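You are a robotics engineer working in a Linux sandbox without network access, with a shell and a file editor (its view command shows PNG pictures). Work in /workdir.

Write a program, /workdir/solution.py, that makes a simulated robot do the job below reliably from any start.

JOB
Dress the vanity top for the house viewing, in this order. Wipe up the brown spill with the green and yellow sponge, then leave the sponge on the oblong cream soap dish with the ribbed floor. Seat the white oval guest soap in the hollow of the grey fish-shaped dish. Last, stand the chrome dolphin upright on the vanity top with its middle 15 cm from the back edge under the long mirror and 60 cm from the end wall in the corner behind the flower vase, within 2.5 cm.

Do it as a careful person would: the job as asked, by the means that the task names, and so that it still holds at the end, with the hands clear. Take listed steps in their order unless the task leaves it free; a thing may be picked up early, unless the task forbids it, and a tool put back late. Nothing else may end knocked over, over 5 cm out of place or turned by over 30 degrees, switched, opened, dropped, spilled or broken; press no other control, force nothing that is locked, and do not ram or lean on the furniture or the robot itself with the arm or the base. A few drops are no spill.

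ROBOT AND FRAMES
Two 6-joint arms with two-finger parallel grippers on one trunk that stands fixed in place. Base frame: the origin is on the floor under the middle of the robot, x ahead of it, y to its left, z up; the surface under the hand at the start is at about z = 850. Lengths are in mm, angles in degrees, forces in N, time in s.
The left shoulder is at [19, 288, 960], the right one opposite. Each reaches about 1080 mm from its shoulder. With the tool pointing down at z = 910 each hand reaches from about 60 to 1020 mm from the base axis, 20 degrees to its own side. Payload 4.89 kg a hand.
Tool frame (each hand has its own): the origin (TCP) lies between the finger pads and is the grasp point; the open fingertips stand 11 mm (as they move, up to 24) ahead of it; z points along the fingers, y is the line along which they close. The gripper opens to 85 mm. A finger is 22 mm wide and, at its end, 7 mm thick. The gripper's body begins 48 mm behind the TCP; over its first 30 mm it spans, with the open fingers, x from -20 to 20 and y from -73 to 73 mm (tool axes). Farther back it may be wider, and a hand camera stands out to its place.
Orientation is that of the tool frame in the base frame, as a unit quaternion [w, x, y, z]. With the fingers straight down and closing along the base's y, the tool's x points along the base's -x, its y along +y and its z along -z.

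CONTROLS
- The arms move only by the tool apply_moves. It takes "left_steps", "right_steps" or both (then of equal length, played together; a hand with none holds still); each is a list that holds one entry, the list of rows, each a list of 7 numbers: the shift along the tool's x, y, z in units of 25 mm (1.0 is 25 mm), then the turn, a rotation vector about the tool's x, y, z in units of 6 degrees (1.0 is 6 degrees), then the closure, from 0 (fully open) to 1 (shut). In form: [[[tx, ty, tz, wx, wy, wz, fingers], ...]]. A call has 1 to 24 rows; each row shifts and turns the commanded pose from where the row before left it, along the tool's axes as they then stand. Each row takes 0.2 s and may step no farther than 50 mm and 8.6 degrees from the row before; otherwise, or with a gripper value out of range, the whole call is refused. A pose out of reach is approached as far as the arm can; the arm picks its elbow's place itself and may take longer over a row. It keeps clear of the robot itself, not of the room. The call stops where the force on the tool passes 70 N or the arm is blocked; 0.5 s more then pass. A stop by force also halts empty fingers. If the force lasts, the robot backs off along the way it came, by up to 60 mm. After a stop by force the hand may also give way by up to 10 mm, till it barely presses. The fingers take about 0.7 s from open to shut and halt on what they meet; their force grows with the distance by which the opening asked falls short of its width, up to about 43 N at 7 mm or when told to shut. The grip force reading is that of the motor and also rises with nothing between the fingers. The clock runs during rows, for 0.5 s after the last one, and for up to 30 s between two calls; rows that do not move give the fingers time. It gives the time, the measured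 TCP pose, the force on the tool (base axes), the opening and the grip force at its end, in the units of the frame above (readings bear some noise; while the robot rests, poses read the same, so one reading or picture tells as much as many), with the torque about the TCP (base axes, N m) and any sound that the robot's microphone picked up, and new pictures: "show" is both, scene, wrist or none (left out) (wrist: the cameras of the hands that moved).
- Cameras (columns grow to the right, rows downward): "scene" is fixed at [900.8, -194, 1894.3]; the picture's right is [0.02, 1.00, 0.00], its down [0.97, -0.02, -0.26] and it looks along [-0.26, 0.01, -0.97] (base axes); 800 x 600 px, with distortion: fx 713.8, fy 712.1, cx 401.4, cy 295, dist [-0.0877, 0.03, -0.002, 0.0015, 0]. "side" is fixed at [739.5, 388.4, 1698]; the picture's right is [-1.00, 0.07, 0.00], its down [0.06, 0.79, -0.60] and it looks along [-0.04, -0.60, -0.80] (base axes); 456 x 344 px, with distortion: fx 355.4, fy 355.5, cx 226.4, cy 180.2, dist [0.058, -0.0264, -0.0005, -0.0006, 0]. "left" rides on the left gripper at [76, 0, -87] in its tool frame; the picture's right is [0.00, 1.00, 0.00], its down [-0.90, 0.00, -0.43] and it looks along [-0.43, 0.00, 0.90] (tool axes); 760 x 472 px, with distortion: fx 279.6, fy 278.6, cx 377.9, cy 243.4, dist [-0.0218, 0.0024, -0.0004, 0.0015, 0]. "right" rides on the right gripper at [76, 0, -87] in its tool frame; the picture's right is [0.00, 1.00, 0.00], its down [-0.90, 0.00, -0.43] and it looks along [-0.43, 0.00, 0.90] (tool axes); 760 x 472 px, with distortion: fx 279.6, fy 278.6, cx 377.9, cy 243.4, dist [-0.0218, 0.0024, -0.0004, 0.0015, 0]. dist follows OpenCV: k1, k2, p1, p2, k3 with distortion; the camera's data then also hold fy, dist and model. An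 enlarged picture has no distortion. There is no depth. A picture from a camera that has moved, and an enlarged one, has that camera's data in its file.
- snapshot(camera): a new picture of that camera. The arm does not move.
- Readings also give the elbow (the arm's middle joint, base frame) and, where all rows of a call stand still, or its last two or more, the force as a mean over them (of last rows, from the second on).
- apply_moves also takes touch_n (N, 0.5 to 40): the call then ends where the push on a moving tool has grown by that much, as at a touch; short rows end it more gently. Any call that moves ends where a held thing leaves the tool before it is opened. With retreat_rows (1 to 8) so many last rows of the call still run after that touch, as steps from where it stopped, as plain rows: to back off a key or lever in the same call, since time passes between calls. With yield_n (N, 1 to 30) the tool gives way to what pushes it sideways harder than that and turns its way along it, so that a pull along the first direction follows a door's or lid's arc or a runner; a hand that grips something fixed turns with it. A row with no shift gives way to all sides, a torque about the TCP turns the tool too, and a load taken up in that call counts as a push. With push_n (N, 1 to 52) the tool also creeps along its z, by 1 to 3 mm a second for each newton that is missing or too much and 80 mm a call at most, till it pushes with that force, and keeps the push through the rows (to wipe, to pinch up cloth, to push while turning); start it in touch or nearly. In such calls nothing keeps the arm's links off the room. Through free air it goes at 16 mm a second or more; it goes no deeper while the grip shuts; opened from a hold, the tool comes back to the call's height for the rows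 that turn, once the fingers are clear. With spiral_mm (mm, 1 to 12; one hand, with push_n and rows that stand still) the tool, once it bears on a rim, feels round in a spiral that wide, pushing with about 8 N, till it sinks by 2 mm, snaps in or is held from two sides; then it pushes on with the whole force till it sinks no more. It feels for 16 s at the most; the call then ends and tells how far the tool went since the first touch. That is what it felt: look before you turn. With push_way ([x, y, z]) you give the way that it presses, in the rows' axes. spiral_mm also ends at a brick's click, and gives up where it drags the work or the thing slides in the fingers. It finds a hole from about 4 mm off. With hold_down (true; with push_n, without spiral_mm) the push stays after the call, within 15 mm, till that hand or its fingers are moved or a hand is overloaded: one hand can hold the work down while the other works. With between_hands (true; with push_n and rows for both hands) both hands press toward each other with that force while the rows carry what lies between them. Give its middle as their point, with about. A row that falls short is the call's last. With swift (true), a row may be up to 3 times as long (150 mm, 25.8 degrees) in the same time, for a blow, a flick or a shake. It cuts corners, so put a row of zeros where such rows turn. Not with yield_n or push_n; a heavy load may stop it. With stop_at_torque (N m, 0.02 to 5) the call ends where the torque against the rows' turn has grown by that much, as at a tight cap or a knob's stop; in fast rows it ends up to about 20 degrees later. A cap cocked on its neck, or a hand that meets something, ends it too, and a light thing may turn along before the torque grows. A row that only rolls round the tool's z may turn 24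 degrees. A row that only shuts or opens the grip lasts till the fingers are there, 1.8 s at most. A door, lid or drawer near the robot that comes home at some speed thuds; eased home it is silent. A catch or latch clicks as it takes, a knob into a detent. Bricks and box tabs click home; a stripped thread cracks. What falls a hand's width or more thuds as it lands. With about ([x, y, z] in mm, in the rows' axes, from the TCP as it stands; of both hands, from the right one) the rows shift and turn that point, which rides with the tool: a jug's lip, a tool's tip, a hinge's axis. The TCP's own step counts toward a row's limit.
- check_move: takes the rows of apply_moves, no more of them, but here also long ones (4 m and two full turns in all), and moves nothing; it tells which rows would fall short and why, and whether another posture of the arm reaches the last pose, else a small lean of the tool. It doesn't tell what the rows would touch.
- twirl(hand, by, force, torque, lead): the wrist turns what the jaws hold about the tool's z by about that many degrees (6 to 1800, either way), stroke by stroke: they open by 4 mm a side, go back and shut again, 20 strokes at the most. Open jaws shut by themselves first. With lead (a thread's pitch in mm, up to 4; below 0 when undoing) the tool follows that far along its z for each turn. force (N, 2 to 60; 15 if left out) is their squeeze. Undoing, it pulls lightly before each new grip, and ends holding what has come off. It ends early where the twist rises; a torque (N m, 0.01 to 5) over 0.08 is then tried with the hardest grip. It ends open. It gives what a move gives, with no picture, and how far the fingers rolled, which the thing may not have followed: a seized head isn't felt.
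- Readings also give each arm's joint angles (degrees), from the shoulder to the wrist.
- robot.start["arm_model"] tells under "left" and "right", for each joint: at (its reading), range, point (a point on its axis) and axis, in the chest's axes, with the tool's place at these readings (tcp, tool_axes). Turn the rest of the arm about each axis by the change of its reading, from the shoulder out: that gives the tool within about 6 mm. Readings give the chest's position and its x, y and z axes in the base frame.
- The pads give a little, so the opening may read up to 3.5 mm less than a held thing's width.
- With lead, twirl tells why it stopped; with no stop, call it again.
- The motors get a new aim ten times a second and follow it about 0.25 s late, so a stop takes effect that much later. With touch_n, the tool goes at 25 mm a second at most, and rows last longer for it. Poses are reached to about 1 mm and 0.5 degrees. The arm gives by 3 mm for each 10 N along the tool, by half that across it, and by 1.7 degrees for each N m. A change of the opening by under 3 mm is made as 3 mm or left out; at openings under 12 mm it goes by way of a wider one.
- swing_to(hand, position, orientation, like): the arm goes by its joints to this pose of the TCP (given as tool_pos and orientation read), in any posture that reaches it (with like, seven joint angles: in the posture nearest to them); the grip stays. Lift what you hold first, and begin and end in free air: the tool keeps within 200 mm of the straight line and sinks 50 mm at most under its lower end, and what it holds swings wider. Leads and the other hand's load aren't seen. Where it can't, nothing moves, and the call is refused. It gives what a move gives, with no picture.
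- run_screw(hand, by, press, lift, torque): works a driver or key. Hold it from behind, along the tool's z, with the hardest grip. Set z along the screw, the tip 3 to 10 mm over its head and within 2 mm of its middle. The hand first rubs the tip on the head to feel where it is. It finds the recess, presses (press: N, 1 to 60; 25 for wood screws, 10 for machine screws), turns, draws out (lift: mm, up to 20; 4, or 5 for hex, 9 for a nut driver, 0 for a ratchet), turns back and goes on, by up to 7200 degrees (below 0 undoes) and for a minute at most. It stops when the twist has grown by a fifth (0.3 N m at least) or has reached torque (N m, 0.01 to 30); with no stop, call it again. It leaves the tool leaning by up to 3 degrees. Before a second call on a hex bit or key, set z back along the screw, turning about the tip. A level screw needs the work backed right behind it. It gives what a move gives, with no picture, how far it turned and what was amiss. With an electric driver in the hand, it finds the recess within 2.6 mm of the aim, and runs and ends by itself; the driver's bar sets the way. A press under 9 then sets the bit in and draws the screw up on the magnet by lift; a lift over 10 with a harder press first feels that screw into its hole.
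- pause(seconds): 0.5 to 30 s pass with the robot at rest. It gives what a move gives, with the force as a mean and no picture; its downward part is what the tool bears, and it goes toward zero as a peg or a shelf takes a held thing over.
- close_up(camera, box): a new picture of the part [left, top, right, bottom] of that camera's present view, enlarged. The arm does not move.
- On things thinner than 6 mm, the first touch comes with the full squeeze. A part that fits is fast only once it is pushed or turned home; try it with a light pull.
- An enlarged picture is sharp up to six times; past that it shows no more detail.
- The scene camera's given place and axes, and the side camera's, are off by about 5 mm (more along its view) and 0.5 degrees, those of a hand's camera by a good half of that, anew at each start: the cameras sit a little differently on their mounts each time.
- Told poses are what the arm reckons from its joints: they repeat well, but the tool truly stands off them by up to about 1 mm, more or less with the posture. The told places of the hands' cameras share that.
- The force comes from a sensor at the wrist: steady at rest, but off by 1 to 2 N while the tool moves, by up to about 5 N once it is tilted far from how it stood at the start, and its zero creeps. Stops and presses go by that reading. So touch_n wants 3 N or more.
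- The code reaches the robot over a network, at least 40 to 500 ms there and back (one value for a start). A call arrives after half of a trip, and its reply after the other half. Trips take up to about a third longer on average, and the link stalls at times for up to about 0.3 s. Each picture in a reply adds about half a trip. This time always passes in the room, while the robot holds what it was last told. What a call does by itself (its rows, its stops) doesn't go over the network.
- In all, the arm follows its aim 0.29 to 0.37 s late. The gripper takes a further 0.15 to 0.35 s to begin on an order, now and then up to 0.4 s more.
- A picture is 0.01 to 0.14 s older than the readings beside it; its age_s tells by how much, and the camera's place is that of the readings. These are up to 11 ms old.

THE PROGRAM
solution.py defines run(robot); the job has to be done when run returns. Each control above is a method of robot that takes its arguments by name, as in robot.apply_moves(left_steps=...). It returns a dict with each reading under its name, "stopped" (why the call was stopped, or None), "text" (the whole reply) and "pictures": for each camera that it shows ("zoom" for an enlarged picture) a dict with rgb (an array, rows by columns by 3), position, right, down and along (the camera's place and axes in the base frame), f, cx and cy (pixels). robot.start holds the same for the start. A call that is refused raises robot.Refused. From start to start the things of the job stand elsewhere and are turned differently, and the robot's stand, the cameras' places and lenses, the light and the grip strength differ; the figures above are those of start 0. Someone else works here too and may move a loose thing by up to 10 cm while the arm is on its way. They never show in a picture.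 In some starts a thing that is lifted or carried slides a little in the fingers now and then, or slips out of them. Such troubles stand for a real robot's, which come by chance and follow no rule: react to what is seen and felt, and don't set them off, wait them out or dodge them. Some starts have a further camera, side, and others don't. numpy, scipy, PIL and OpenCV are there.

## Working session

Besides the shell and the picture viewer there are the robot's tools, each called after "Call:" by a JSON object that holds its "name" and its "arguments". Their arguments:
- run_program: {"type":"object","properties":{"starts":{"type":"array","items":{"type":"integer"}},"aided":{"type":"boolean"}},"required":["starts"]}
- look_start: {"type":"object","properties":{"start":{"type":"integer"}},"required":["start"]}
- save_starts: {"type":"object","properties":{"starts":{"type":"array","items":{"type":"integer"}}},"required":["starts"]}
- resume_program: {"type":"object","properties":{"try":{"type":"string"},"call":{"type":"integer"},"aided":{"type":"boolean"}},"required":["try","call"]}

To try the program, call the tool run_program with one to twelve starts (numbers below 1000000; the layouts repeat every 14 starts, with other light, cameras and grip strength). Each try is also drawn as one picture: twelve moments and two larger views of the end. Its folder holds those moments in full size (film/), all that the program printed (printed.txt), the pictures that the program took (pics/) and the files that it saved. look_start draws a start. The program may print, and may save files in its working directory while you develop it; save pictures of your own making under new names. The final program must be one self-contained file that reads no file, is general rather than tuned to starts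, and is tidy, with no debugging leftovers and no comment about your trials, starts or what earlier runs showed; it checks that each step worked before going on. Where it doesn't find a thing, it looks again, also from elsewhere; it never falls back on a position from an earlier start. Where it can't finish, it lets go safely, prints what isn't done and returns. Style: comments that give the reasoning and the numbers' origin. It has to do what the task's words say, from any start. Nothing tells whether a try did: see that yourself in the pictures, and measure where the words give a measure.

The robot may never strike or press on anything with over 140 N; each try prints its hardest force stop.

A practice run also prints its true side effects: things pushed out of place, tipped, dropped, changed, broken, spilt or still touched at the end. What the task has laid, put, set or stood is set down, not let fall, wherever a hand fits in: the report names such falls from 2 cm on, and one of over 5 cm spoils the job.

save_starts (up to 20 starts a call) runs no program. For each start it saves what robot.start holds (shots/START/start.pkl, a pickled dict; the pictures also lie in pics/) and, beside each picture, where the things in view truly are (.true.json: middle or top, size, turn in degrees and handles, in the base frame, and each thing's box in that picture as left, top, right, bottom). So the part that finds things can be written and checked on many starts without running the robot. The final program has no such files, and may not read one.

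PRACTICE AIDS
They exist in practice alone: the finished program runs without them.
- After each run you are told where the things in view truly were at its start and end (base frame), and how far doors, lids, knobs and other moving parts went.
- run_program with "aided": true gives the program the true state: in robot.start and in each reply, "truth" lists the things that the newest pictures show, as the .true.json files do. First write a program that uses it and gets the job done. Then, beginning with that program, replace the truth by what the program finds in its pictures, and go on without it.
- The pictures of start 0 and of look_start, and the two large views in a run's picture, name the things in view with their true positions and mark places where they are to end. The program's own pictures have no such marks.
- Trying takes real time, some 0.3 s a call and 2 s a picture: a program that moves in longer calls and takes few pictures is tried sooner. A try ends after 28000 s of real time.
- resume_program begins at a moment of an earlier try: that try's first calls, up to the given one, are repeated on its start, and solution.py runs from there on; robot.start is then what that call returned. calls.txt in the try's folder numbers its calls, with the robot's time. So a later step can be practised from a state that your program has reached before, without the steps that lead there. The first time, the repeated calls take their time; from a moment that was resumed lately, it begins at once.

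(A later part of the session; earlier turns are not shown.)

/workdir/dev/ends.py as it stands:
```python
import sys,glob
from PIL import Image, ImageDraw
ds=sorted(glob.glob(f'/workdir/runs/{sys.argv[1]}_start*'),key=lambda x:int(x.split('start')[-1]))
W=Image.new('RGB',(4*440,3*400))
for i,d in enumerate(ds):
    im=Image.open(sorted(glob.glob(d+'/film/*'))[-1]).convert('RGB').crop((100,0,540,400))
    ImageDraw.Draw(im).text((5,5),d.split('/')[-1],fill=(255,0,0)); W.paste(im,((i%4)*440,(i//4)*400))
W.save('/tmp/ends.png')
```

View /tmp/m129.png

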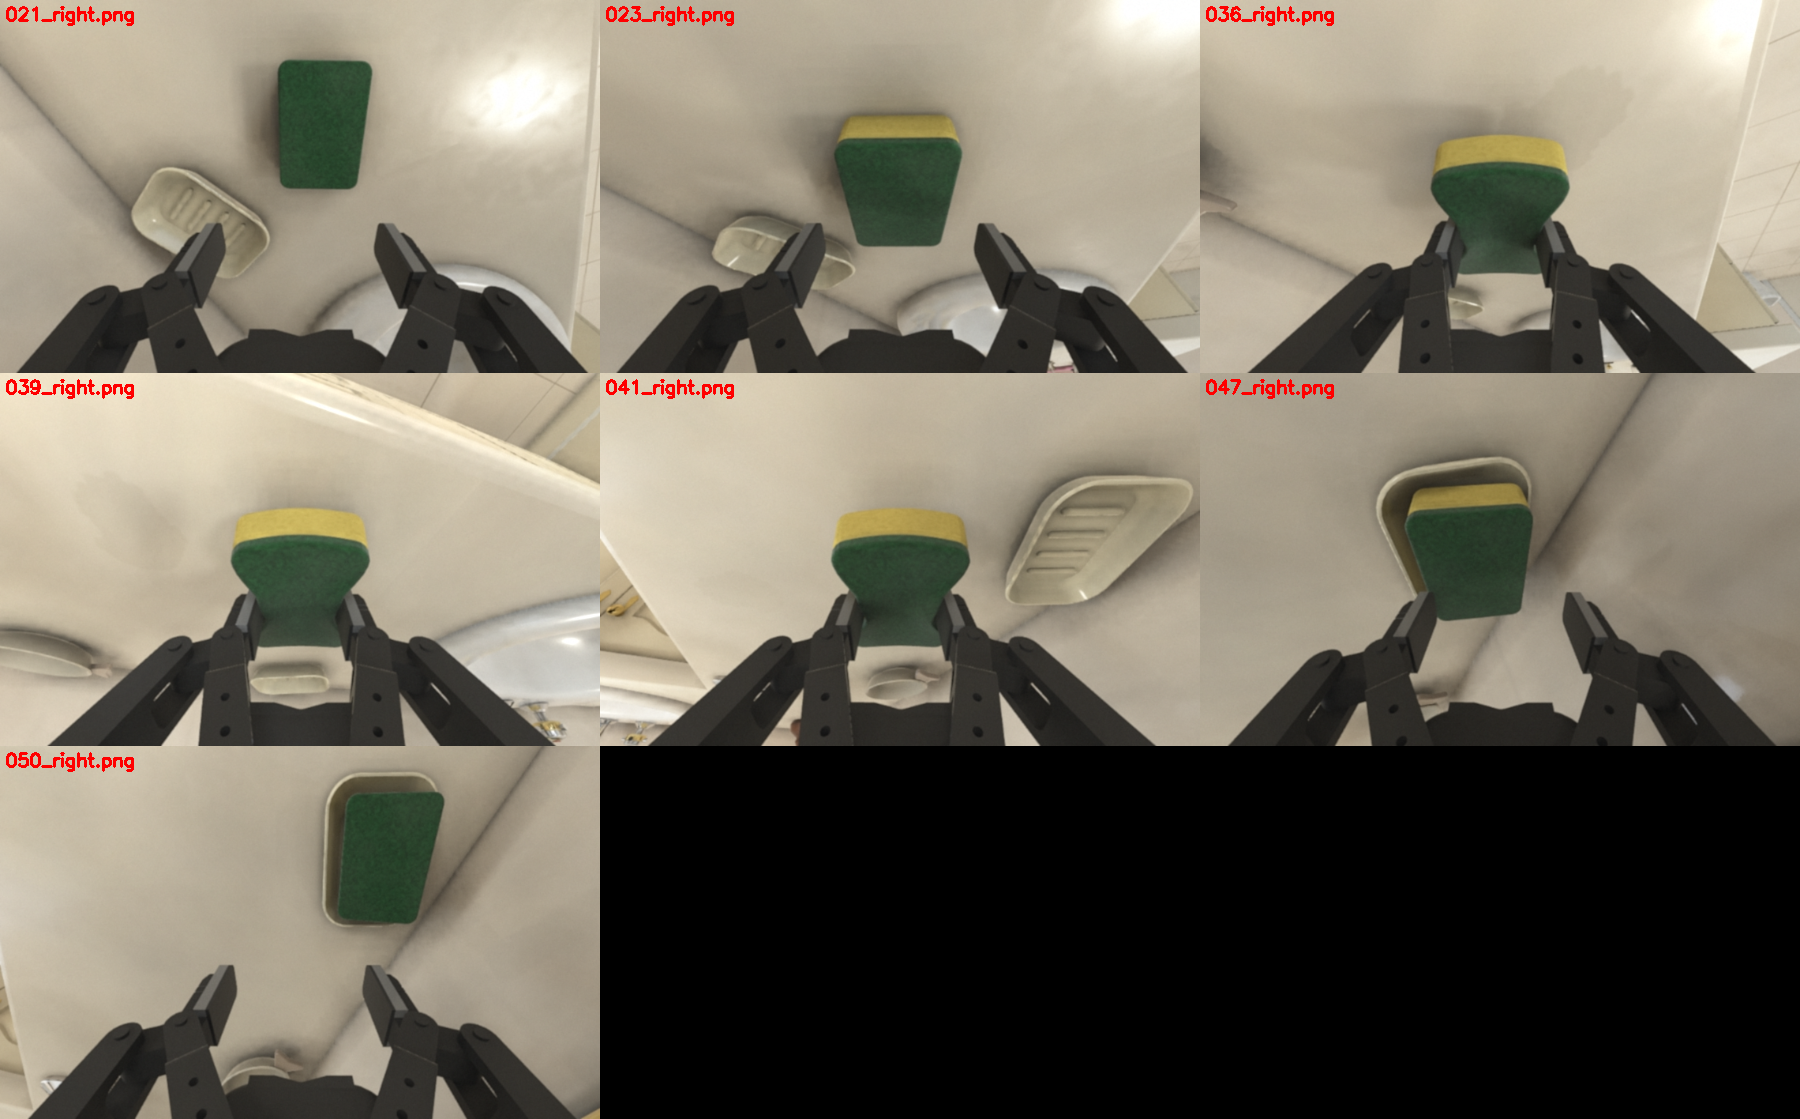

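View /tmp/m129b.png

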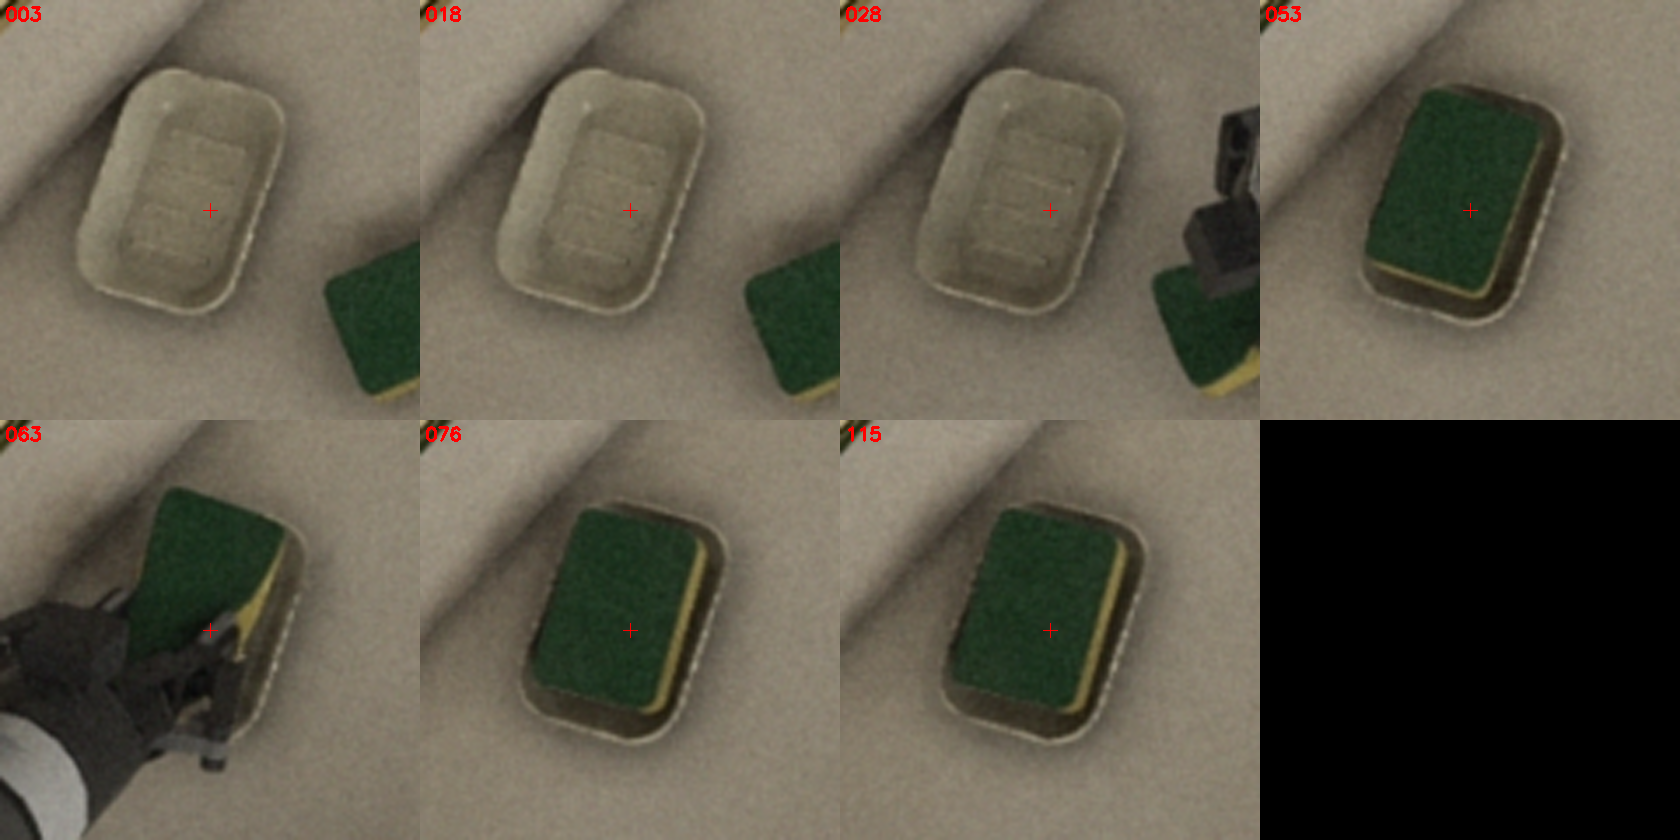

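Call:
{"name": "run_program", "arguments": {"starts": [133,134,135,136,137,138,139,140,141,142,143,144]}}

```text
start 133: the program ran to its end; ended at 165 s after 74 calls; force stops 0; side effects: none; picture: runs/030_start133/film.png
truly, at the start (base frame, mm): sponge middle [830.0, 63.0, 866.0]; soap dish middle [966.0, 7.0, 862.0], turned 94.0 degrees; guest soap middle [673.0, -363.0, 867.0], turned -15.0 degrees; spa dish top [985.0, -277.0, 854.0], turned 40.0 degrees; chrome dolphin middle [823.0, -502.0, 918.0], turned -180.0 degrees; vanity top top [830.0, -250.0, 850.0], turned -180.0 degrees
truly, at the end (base frame, mm): sponge middle [960.0, 6.0, 880.0]; soap dish middle [959.0, 7.0, 862.0], turned 94.0 degrees; guest soap middle [987.0, -277.0, 871.0], turned 40.0 degrees; spa dish top [985.0, -278.0, 854.0], turned 40.0 degrees; chrome dolphin middle [930.0, -501.0, 918.0], turned 179.0 degrees; vanity top top [830.0, -250.0, 850.0], turned -180.0 degrees
truly, parts that move: window basin hot tap turns from 0 (shut) to 90 (open) degrees: 0 at the start, 0 to 0 on the way, 0 at the end; left power point switch turns from -10 (shut) to 10 (open) degrees: -10 at the start, -10 to -10 on the way, -10 at the end; side basin cold tap turns from 0 (shut) to 90 (open) degrees: 0 at the start, 0 to 0 on the way, 0 at the end; vanity top drawer slides from 0 (shut) to 293 (open) mm: 0 at the start, 0 to 0 on the way, 0 at the end
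The spill is wiped up, and sponge, soap and dolphin are in their places.

start 134: the program ran to its end; ended at 155 s after 74 calls; force stops 0; side effects: none; picture: runs/030_start134/film.png
truly, at the start (base frame, mm): sponge middle [890.0, -87.0, 866.0]; soap dish middle [778.0, 67.0, 862.0], turned 179.0 degrees; guest soap middle [682.0, -422.0, 867.0], turned 101.0 degrees; spa dish top [839.0, -264.0, 854.0], turned -90.0 degrees; chrome dolphin middle [773.0, -520.0, 918.0], turned -180.0 degrees; vanity top top [830.0, -200.0, 850.0], turned -180.0 degrees
truly, at the end (base frame, mm): sponge middle [778.0, 67.0, 879.0]; soap dish middle [778.0, 67.0, 862.0], turned 179.0 degrees; guest soap middle [841.0, -266.0, 871.0], turned 89.0 degrees; spa dish top [840.0, -264.0, 854.0], turned -91.0 degrees; chrome dolphin middle [930.0, -449.0, 918.0], turned 179.0 degrees; vanity top top [830.0, -200.0, 850.0], turned -180.0 degrees
truly, parts that move: window basin hot tap turns from 0 (shut) to 90 (open) degrees: 0 at the start, 0 to 0 on the way, 0 at the end; left power point switch turns from -10 (shut) to 10 (open) degrees: -10 at the start, -10 to -10 on the way, -10 at the end; vanity top drawer slides from 0 (shut) to 293 (open) mm: 0 at the start, 0 to 0 on the way, 0 at the end; side basin cold tap turns from 0 (shut) to 90 (open) degrees: 0 at the start, 0 to 0 on the way, 0 at the end
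The spill is wiped up, and sponge, soap and dolphin are in their places.

start 135: the program ran to its end; ended at 164 s after 74 calls; force stops 0; side effects: none; picture: runs/030_start135/film.png
truly, at the start (base frame, mm): sponge middle [693.0, 25.0, 866.0]; soap dish middle [891.0, 139.0, 862.0], turned 81.0 degrees; guest soap middle [793.0, -271.0, 867.0], turned -67.0 degrees; spa dish top [944.0, -123.0, 854.0], turned 8.0 degrees; chrome dolphin middle [771.0, -515.0, 918.0], turned -180.0 degrees; vanity top top [830.0, -200.0, 850.0], turned -180.0 degrees
truly, at the end (base frame, mm): sponge middle [891.0, 139.0, 879.0]; soap dish middle [891.0, 139.0, 862.0], turned 81.0 degrees; guest soap middle [944.0, -127.0, 871.0], turned -161.0 degrees; spa dish top [943.0, -125.0, 854.0], turned 8.0 degrees; chrome dolphin middle [930.0, -451.0, 918.0], turned 178.0 degrees; vanity top top [830.0, -200.0, 850.0], turned -180.0 degrees
truly, parts that move: window basin hot tap turns from 0 (shut) to 90 (open) degrees: 0 at the start, 0 to 0 on the way, 0 at the end; left power point switch turns from -10 (shut) to 10 (open) degrees: -10 at the start, -10 to -10 on the way, -10 at the end; vanity top drawer slides from 0 (shut) to 293 (open) mm: 0 at the start, 0 to 0 on the way, 0 at the end; side basin cold tap turns from 0 (shut) to 90 (open) degrees: 0 at the start, 0 to 0 on the way, 0 at the end
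The spill is wiped up, and sponge, soap and dolphin are in their places.

start 136: the program ran to its end; ended at 175 s after 75 calls; force stops 0; side effects: none; picture: runs/030_start136/film.png
truly, at the start (base frame, mm): sponge middle [700.0, 0.0, 866.0]; soap dish middle [876.0, 112.0, 862.0], turned -130.0 degrees; guest soap middle [773.0, -467.0, 867.0], turned -107.0 degrees; spa dish top [872.0, -128.0, 854.0], turned -113.0 degrees; chrome dolphin middle [787.0, -368.0, 918.0], turned -180.0 degrees; vanity top top [780.0, -200.0, 850.0], turned -180.0 degrees
truly, at the end (base frame, mm): sponge middle [876.0, 112.0, 881.0]; soap dish middle [876.0, 112.0, 862.0], turned -130.0 degrees; guest soap middle [876.0, -127.0, 871.0], turned -123.0 degrees; spa dish top [873.0, -129.0, 854.0], turned -113.0 degrees; chrome dolphin middle [880.0, -450.0, 918.0], turned -180.0 degrees; vanity top top [780.0, -200.0, 850.0], turned -180.0 degrees
truly, parts that move: window basin hot tap turns from 0 (shut) to 90 (open) degrees: 0 at the start, 0 to 0 on the way, 0 at the end; vanity top drawer slides from 0 (shut) to 293 (open) mm: 0 at the start, 0 to 0 on the way, 0 at the end; side basin cold tap turns from 0 (shut) to 90 (open) degrees: 0 at the start, 0 to 0 on the way, 0 at the end
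The spill is wiped up, and sponge, soap and dolphin are in their places.

start 137: the program ran to its end; ended at 176 s after 80 calls; force stops 0; side effects: none; picture: runs/030_start137/film.png
truly, at the start (base frame, mm): sponge middle [637.0, 58.0, 866.0]; soap dish middle [831.0, 97.0, 862.0], turned 98.0 degrees; guest soap middle [785.0, -187.0, 867.0], turned 33.0 degrees; spa dish top [908.0, -190.0, 854.0], turned 90.0 degrees; chrome dolphin middle [710.0, -488.0, 918.0], turned -180.0 degrees; vanity top top [730.0, -200.0, 850.0], turned -180.0 degrees
truly, at the end (base frame, mm): sponge middle [831.0, 97.0, 881.0]; soap dish middle [831.0, 97.0, 862.0], turned 98.0 degrees; guest soap middle [909.0, -191.0, 871.0], turned 77.0 degrees; spa dish top [908.0, -190.0, 854.0], turned 90.0 degrees; chrome dolphin middle [829.0, -452.0, 918.0], turned 178.0 degrees; vanity top top [730.0, -200.0, 850.0], turned -180.0 degrees
truly, parts that move: window basin hot tap turns from 0 (shut) to 90 (open) degrees: 0 at the start, 0 to 0 on the way, 0 at the end; vanity top drawer slides from 0 (shut) to 293 (open) mm: 0 at the start, 0 to 0 on the way, 0 at the end; side basin cold tap turns from 0 (shut) to 90 (open) degrees: 0 at the start, 0 to 0 on the way, 0 at the end
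The spill is wiped up, and sponge, soap and dolphin are in their places.

start 138: the program ran to its end; ended at 187 s after 76 calls; force stops 0; side effects: none; picture: runs/030_start138/film.png
truly, at the start (base frame, mm): sponge middle [641.0, 73.0, 866.0]; soap dish middle [909.0, 115.0, 862.0], turned -160.0 degrees; guest soap middle [789.0, -460.0, 867.0], turned -44.0 degrees; spa dish top [899.0, -183.0, 854.0], turned -125.0 degrees; chrome dolphin middle [807.0, -377.0, 918.0], turned 180.0 degrees; vanity top top [780.0, -200.0, 850.0], turned 180.0 degrees
truly, at the end (base frame, mm): sponge middle [909.0, 115.0, 880.0]; soap dish middle [909.0, 115.0, 862.0], turned -160.0 degrees; guest soap middle [898.0, -181.0, 871.0], turned -129.0 degrees; spa dish top [898.0, -183.0, 854.0], turned -125.0 degrees; chrome dolphin middle [881.0, -451.0, 918.0], turned -180.0 degrees; vanity top top [780.0, -200.0, 850.0], turned 180.0 degrees
truly, parts that move: window basin hot tap turns from 0 (shut) to 90 (open) degrees: 0 at the start, 0 to 0 on the way, 0 at the end; left power point switch turns from -10 (shut) to 10 (open) degrees: -10 at the start, -10 to -10 on the way, -10 at the end; vanity top drawer slides from 0 (shut) to 293 (open) mm: 0 at the start, 0 to 0 on the way, 0 at the end; side basin cold tap turns from 0 (shut) to 90 (open) degrees: 0 at the start, 0 to 0 on the way, 0 at the end
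The spill is wiped up, and sponge, soap and dolphin are in their places.

start 139: the program ran to its end; ended at 226 s after 96 calls; force stops 0; side effects: none; picture: runs/030_start139/film.png
truly, at the start (base frame, mm): sponge middle [576.0, 92.0, 866.0]; soap dish middle [868.0, -59.0, 862.0], turned 77.0 degrees; guest soap middle [849.0, -438.0, 867.0], turned -157.0 degrees; spa dish top [822.0, -272.0, 854.0], turned 90.0 degrees; chrome dolphin middle [681.0, -395.0, 918.0], turned -180.0 degrees; vanity top top [730.0, -200.0, 850.0], turned -180.0 degrees; fish soap dish middle [822.0, -261.0, 865.0], turned 90.0 degrees
truly, at the end (base frame, mm): sponge middle [868.0, -59.0, 879.0]; soap dish middle [868.0, -59.0, 862.0], turned 77.0 degrees; guest soap middle [827.0, -273.0, 871.0], turned -92.0 degrees; spa dish top [825.0, -272.0, 854.0], turned 90.0 degrees; chrome dolphin middle [829.0, -450.0, 918.0], turned 179.0 degrees; vanity top top [730.0, -200.0, 850.0], turned -180.0 degrees
truly, parts that move: vanity top drawer slides from 0 (shut) to 293 (open) mm: 0 at the start, 0 to 0 on the way, 0 at the end; side basin cold tap turns from 0 (shut) to 90 (open) degrees: 0 at the start, 0 to 0 on the way, 0 at the end
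Looking again, because the dolphin slid down in the fingers.
The spill is wiped up, and sponge, soap and dolphin are in their places.

start 140: the program ran to its end; ended at 168 s after 74 calls; force stops 0; side effects: none; picture: runs/030_start140/film.png
truly, at the start (base frame, mm): sponge middle [675.0, 30.0, 866.0]; soap dish middle [858.0, 34.0, 862.0], turned -28.0 degrees; guest soap middle [777.0, -244.0, 867.0], turned 88.0 degrees; spa dish top [901.0, -243.0, 854.0], turned 117.0 degrees; chrome dolphin middle [723.0, -455.0, 918.0], turned -180.0 degrees; vanity top top [780.0, -200.0, 850.0], turned -180.0 degrees
truly, at the end (base frame, mm): sponge middle [858.0, 34.0, 879.0]; soap dish middle [858.0, 34.0, 862.0], turned -28.0 degrees; guest soap middle [903.0, -243.0, 871.0], turned 120.0 degrees; spa dish top [902.0, -243.0, 854.0], turned 117.0 degrees; chrome dolphin middle [876.0, -449.0, 918.0], turned 179.0 degrees; vanity top top [780.0, -200.0, 850.0], turned -180.0 degrees
truly, parts that move: window basin hot tap turns from 0 (shut) to 90 (open) degrees: 0 at the start, 0 to 0 on the way, 0 at the end; vanity top drawer slides from 0 (shut) to 293 (open) mm: 0 at the start, 0 to 0 on the way, 0 at the end; side basin cold tap turns from 0 (shut) to 90 (open) degrees: 0 at the start, 0 to 0 on the way, 0 at the end
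The spill is wiped up, and sponge, soap and dolphin are in their places.

start 141: the program ran to its end; ended at 164 s after 75 calls; force stops 0; side effects: none; picture: runs/030_start141/film.png
truly, at the start (base frame, mm): sponge middle [706.0, -10.0, 866.0]; soap dish middle [936.0, 0.0, 862.0], turned 32.0 degrees; guest soap middle [680.0, -546.0, 867.0], turned 56.0 degrees; spa dish top [896.0, -191.0, 854.0], turned 176.0 degrees; chrome dolphin middle [810.0, -450.0, 918.0], turned -180.0 degrees; vanity top top [780.0, -250.0, 850.0], turned -180.0 degrees
truly, at the end (base frame, mm): sponge middle [938.0, 1.0, 881.0]; soap dish middle [936.0, 0.0, 862.0], turned 32.0 degrees; guest soap middle [898.0, -192.0, 871.0], turned -17.0 degrees; spa dish top [896.0, -191.0, 854.0], turned 175.0 degrees; chrome dolphin middle [884.0, -501.0, 918.0], turned -180.0 degrees; vanity top top [780.0, -250.0, 850.0], turned -180.0 degrees
truly, parts that move: window basin hot tap turns from 0 (shut) to 90 (open) degrees: 0 at the start, 0 to 0 on the way, 0 at the end; left power point switch turns from -10 (shut) to 10 (open) degrees: -10 at the start, -10 to -10 on the way, -10 at the end; right power point switch turns from -10 (shut) to 10 (open) degrees: -10 at the start, -10 to -10 on the way, -10 at the end; vanity top drawer slides from 0 (shut) to 293 (open) mm: 0 at the start, 0 to 0 on the way, 0 at the end; side basin cold tap turns from 0 (shut) to 90 (open) degrees: 0 at the start, 0 to 0 on the way, 0 at the end
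The spill is wiped up, and sponge, soap and dolphin are in their places.

start 142: the program ran to its end; ended at 173 s after 74 calls; force stops 0; side effects: none; picture: runs/030_start142/film.png
truly, at the start (base frame, mm): sponge middle [586.0, 56.0, 866.0]; soap dish middle [756.0, 96.0, 862.0], turned -19.0 degrees; guest soap middle [831.0, -307.0, 867.0], turned 53.0 degrees; spa dish top [817.0, -95.0, 854.0], turned -49.0 degrees; chrome dolphin middle [624.0, -444.0, 918.0], turned -180.0 degrees; vanity top top [730.0, -200.0, 850.0], turned -180.0 degrees
truly, at the end (base frame, mm): sponge middle [756.0, 96.0, 880.0]; soap dish middle [756.0, 96.0, 862.0], turned -20.0 degrees; guest soap middle [816.0, -94.0, 871.0], turned 133.0 degrees; spa dish top [817.0, -95.0, 854.0], turned -48.0 degrees; chrome dolphin middle [832.0, -453.0, 918.0], turned -179.0 degrees; vanity top top [730.0, -200.0, 850.0], turned -180.0 degrees
truly, parts that move: window basin hot tap turns from 0 (shut) to 90 (open) degrees: 0 at the start, 0 to 0 on the way, 0 at the end; left power point switch turns from -10 (shut) to 10 (open) degrees: -10 at the start, -10 to -10 on the way, -10 at the end; right power point switch turns from -10 (shut) to 10 (open) degrees: -10 at the start, -10 to -10 on the way, -10 at the end; vanity top drawer slides from 0 (shut) to 293 (open) mm: 0 at the start, 0 to 0 on the way, 0 at the end
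The spill is wiped up, and sponge, soap and dolphin are in their places.

start 143: the program ran to its end; ended at 152 s after 74 calls; force stops 0; side effects: none; picture: runs/030_start143/film.png
truly, at the start (base frame, mm): sponge middle [764.0, -19.0, 866.0]; soap dish middle [906.0, 18.0, 862.0], turned -66.0 degrees; guest soap middle [721.0, -380.0, 867.0], turned -79.0 degrees; spa dish top [897.0, -339.0, 854.0], turned 73.0 degrees; chrome dolphin middle [616.0, -507.0, 918.0], turned -180.0 degrees; vanity top top [730.0, -250.0, 850.0], turned -180.0 degrees
truly, at the end (base frame, mm): sponge middle [906.0, 17.0, 880.0]; soap dish middle [906.0, 18.0, 862.0], turned -66.0 degrees; guest soap middle [893.0, -339.0, 871.0], turned -109.0 degrees; spa dish top [892.0, -339.0, 854.0], turned 71.0 degrees; chrome dolphin middle [829.0, -501.0, 918.0], turned 180.0 degrees; vanity top top [730.0, -250.0, 850.0], turned -180.0 degrees
truly, parts that move: window basin hot tap turns from 0 (shut) to 90 (open) degrees: 0 at the start, 0 to 0 on the way, 0 at the end; left power point switch turns from -10 (shut) to 10 (open) degrees: -10 at the start, -10 to -10 on the way, -10 at the end; vanity top drawer slides from 0 (shut) to 293 (open) mm: 0 at the start, 0 to 0 on the way, 0 at the end; side basin cold tap turns from 0 (shut) to 90 (open) degrees: 0 at the start, 0 to 0 on the way, 0 at the end
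The spill is wiped up, and sponge, soap and dolphin are in their places.

start 144: the program ran to its end; ended at 188 s after 83 calls; force stops 0; side effects: none; picture: runs/030_start144/film.png
truly, at the start (base frame, mm): sponge middle [749.0, 134.0, 866.0]; soap dish middle [947.0, 15.0, 862.0], turned -128.0 degrees; guest soap middle [730.0, -213.0, 867.0], turned 91.0 degrees; spa dish top [900.0, -150.0, 854.0], turned -17.0 degrees; chrome dolphin middle [816.0, -352.0, 918.0], turned 180.0 degrees; vanity top top [830.0, -200.0, 850.0], turned 180.0 degrees
truly, at the end (base frame, mm): sponge middle [951.0, 17.0, 881.0]; soap dish middle [947.0, 15.0, 862.0], turned -128.0 degrees; guest soap middle [903.0, -149.0, 871.0], turned 155.0 degrees; spa dish top [900.0, -149.0, 854.0], turned -17.0 degrees; chrome dolphin middle [931.0, -450.0, 918.0], turned -179.0 degrees; vanity top top [830.0, -200.0, 850.0], turned 180.0 degrees
truly, parts that move: window basin hot tap turns from 0 (shut) to 90 (open) degrees: 0 at the start, 0 to 0 on the way, 0 at the end; left power point switch turns from -10 (shut) to 10 (open) degrees: -10 at the start, -10 to -10 on the way, -10 at the end; vanity top drawer slides from 0 (shut) to 293 (open) mm: 0 at the start, 0 to 0 on the way, 0 at the end; side basin cold tap turns from 0 (shut) to 90 (open) degrees: 0 at the start, 0 to 0 on the way, 0 at the end
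The spill is wiped up, and sponge, soap and dolphin are in their places.
```

```bash
cd /workdir && python3 dev/ends.py 030 && md5sum solution.py runs/030_start133/solution.py runs/029_start121/solution.py
```

```text
9d06a6af305fd03ddfa7ffb05c169f69  solution.py
9d06a6af305fd03ddfa7ffb05c169f69  runs/030_start133/solution.py
9d06a6af305fd03ddfa7ffb05c169f69  runs/029_start121/solution.py
```

View /tmp/ends.png

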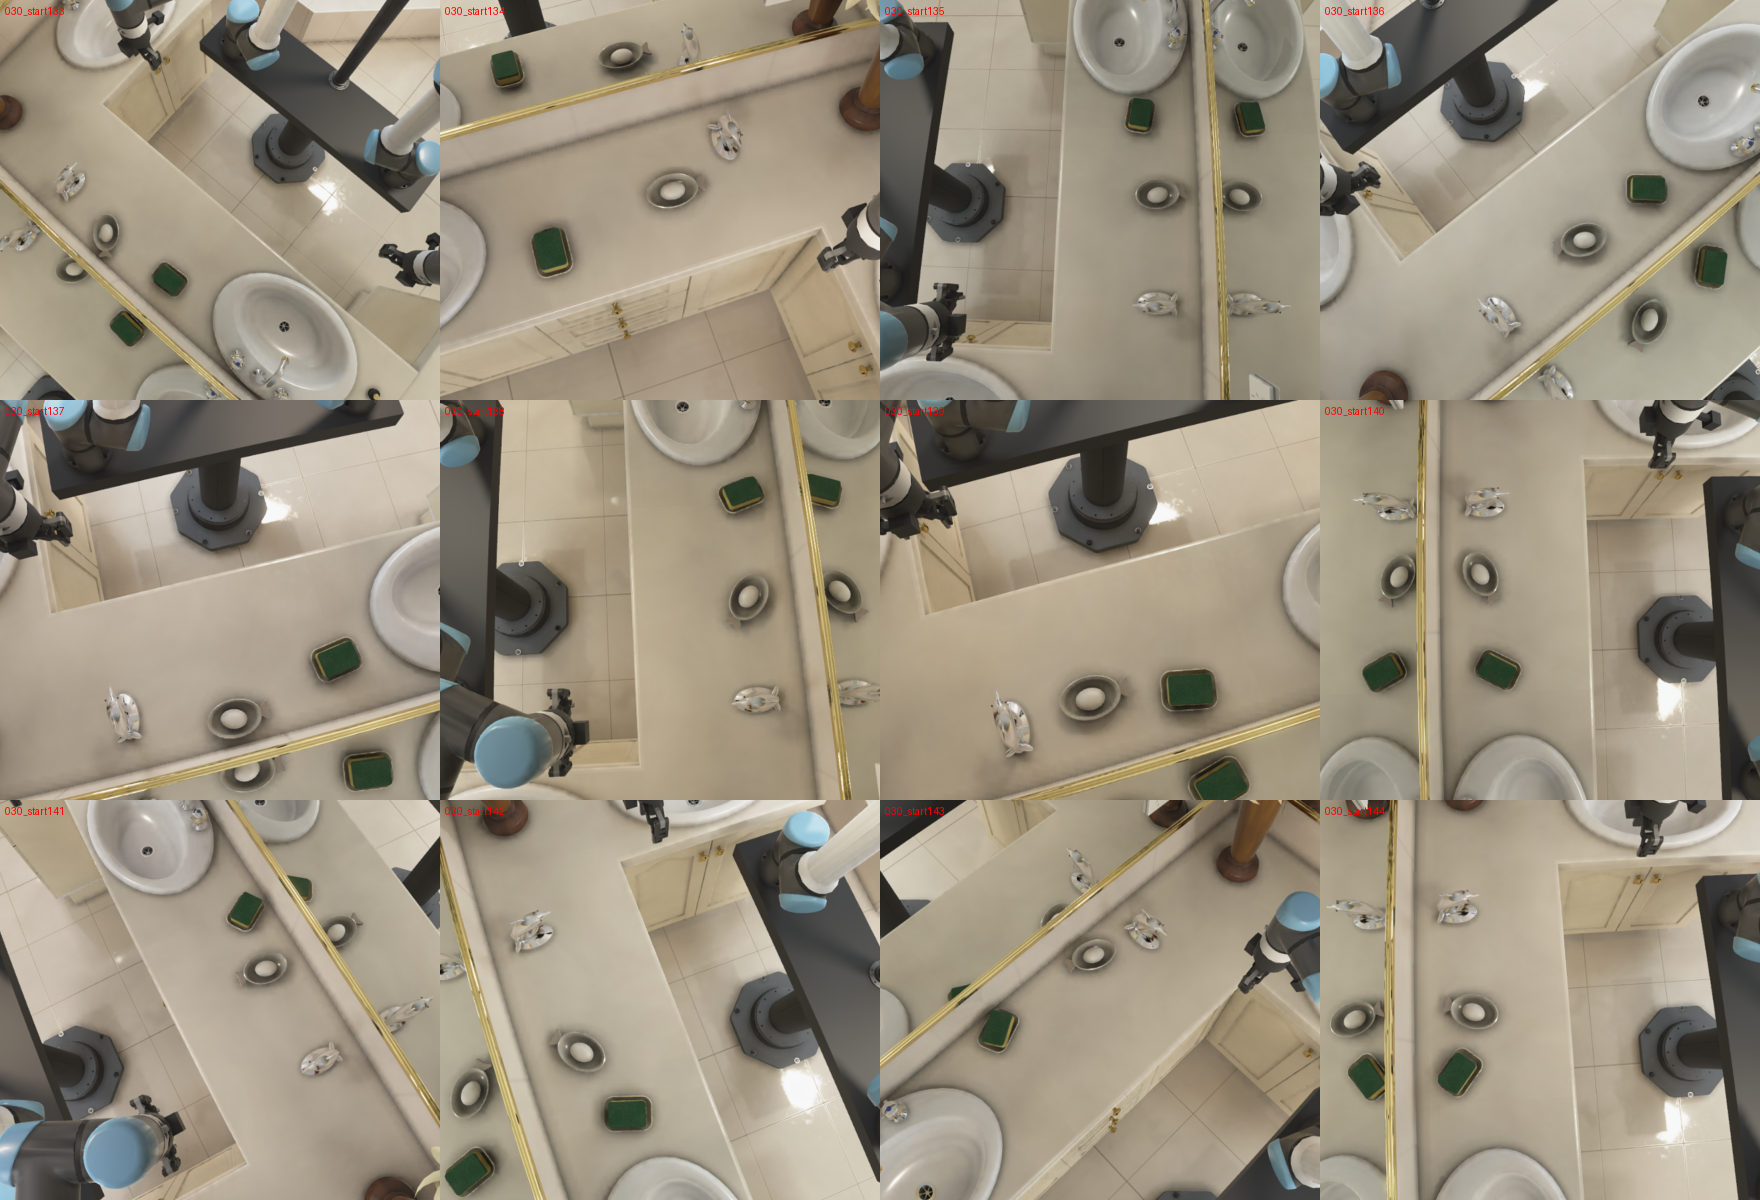

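View /workdir/runs/030_start139/film.png

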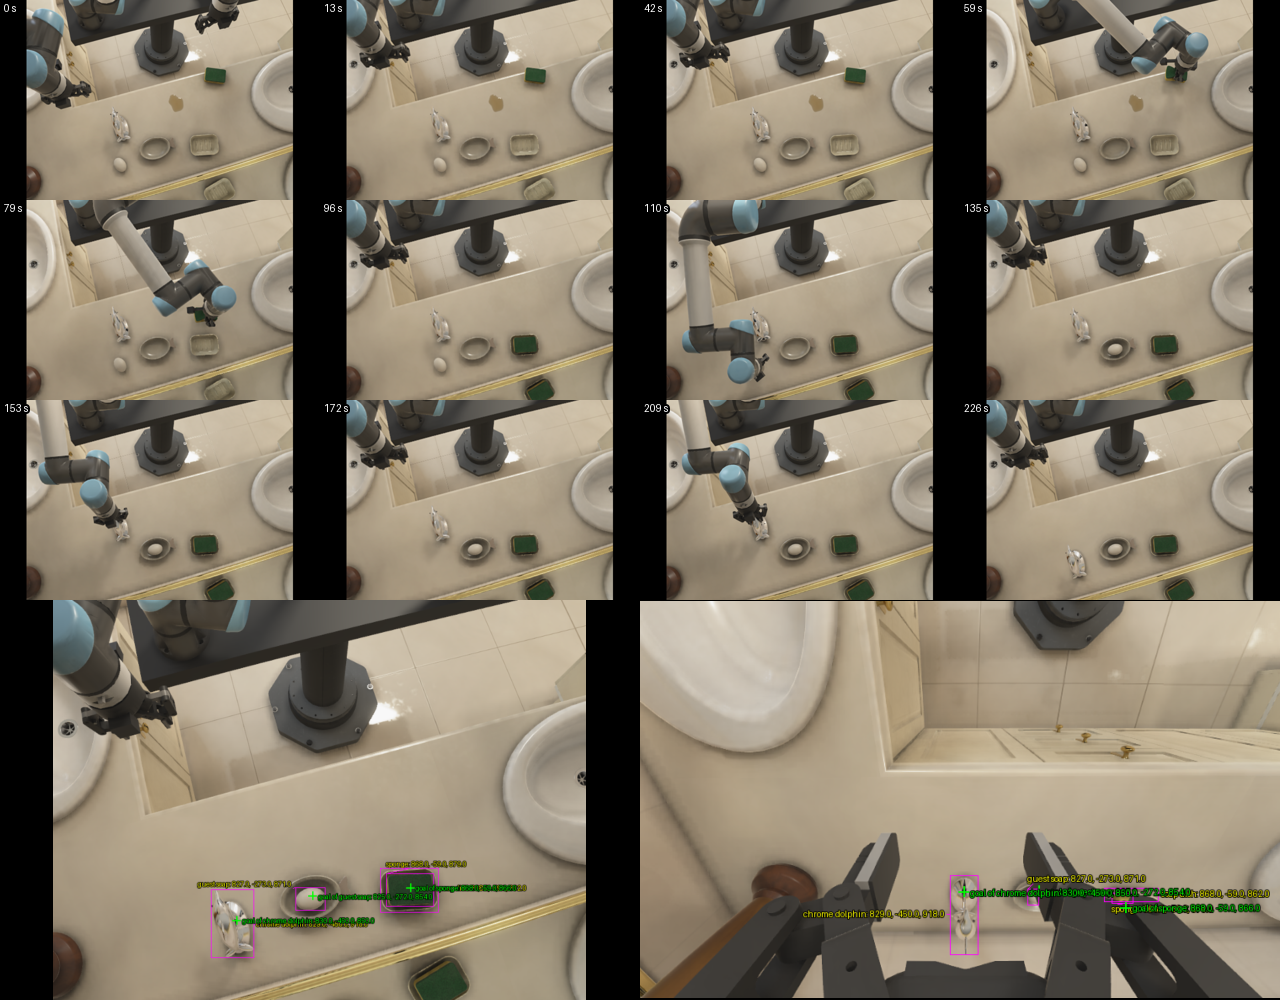

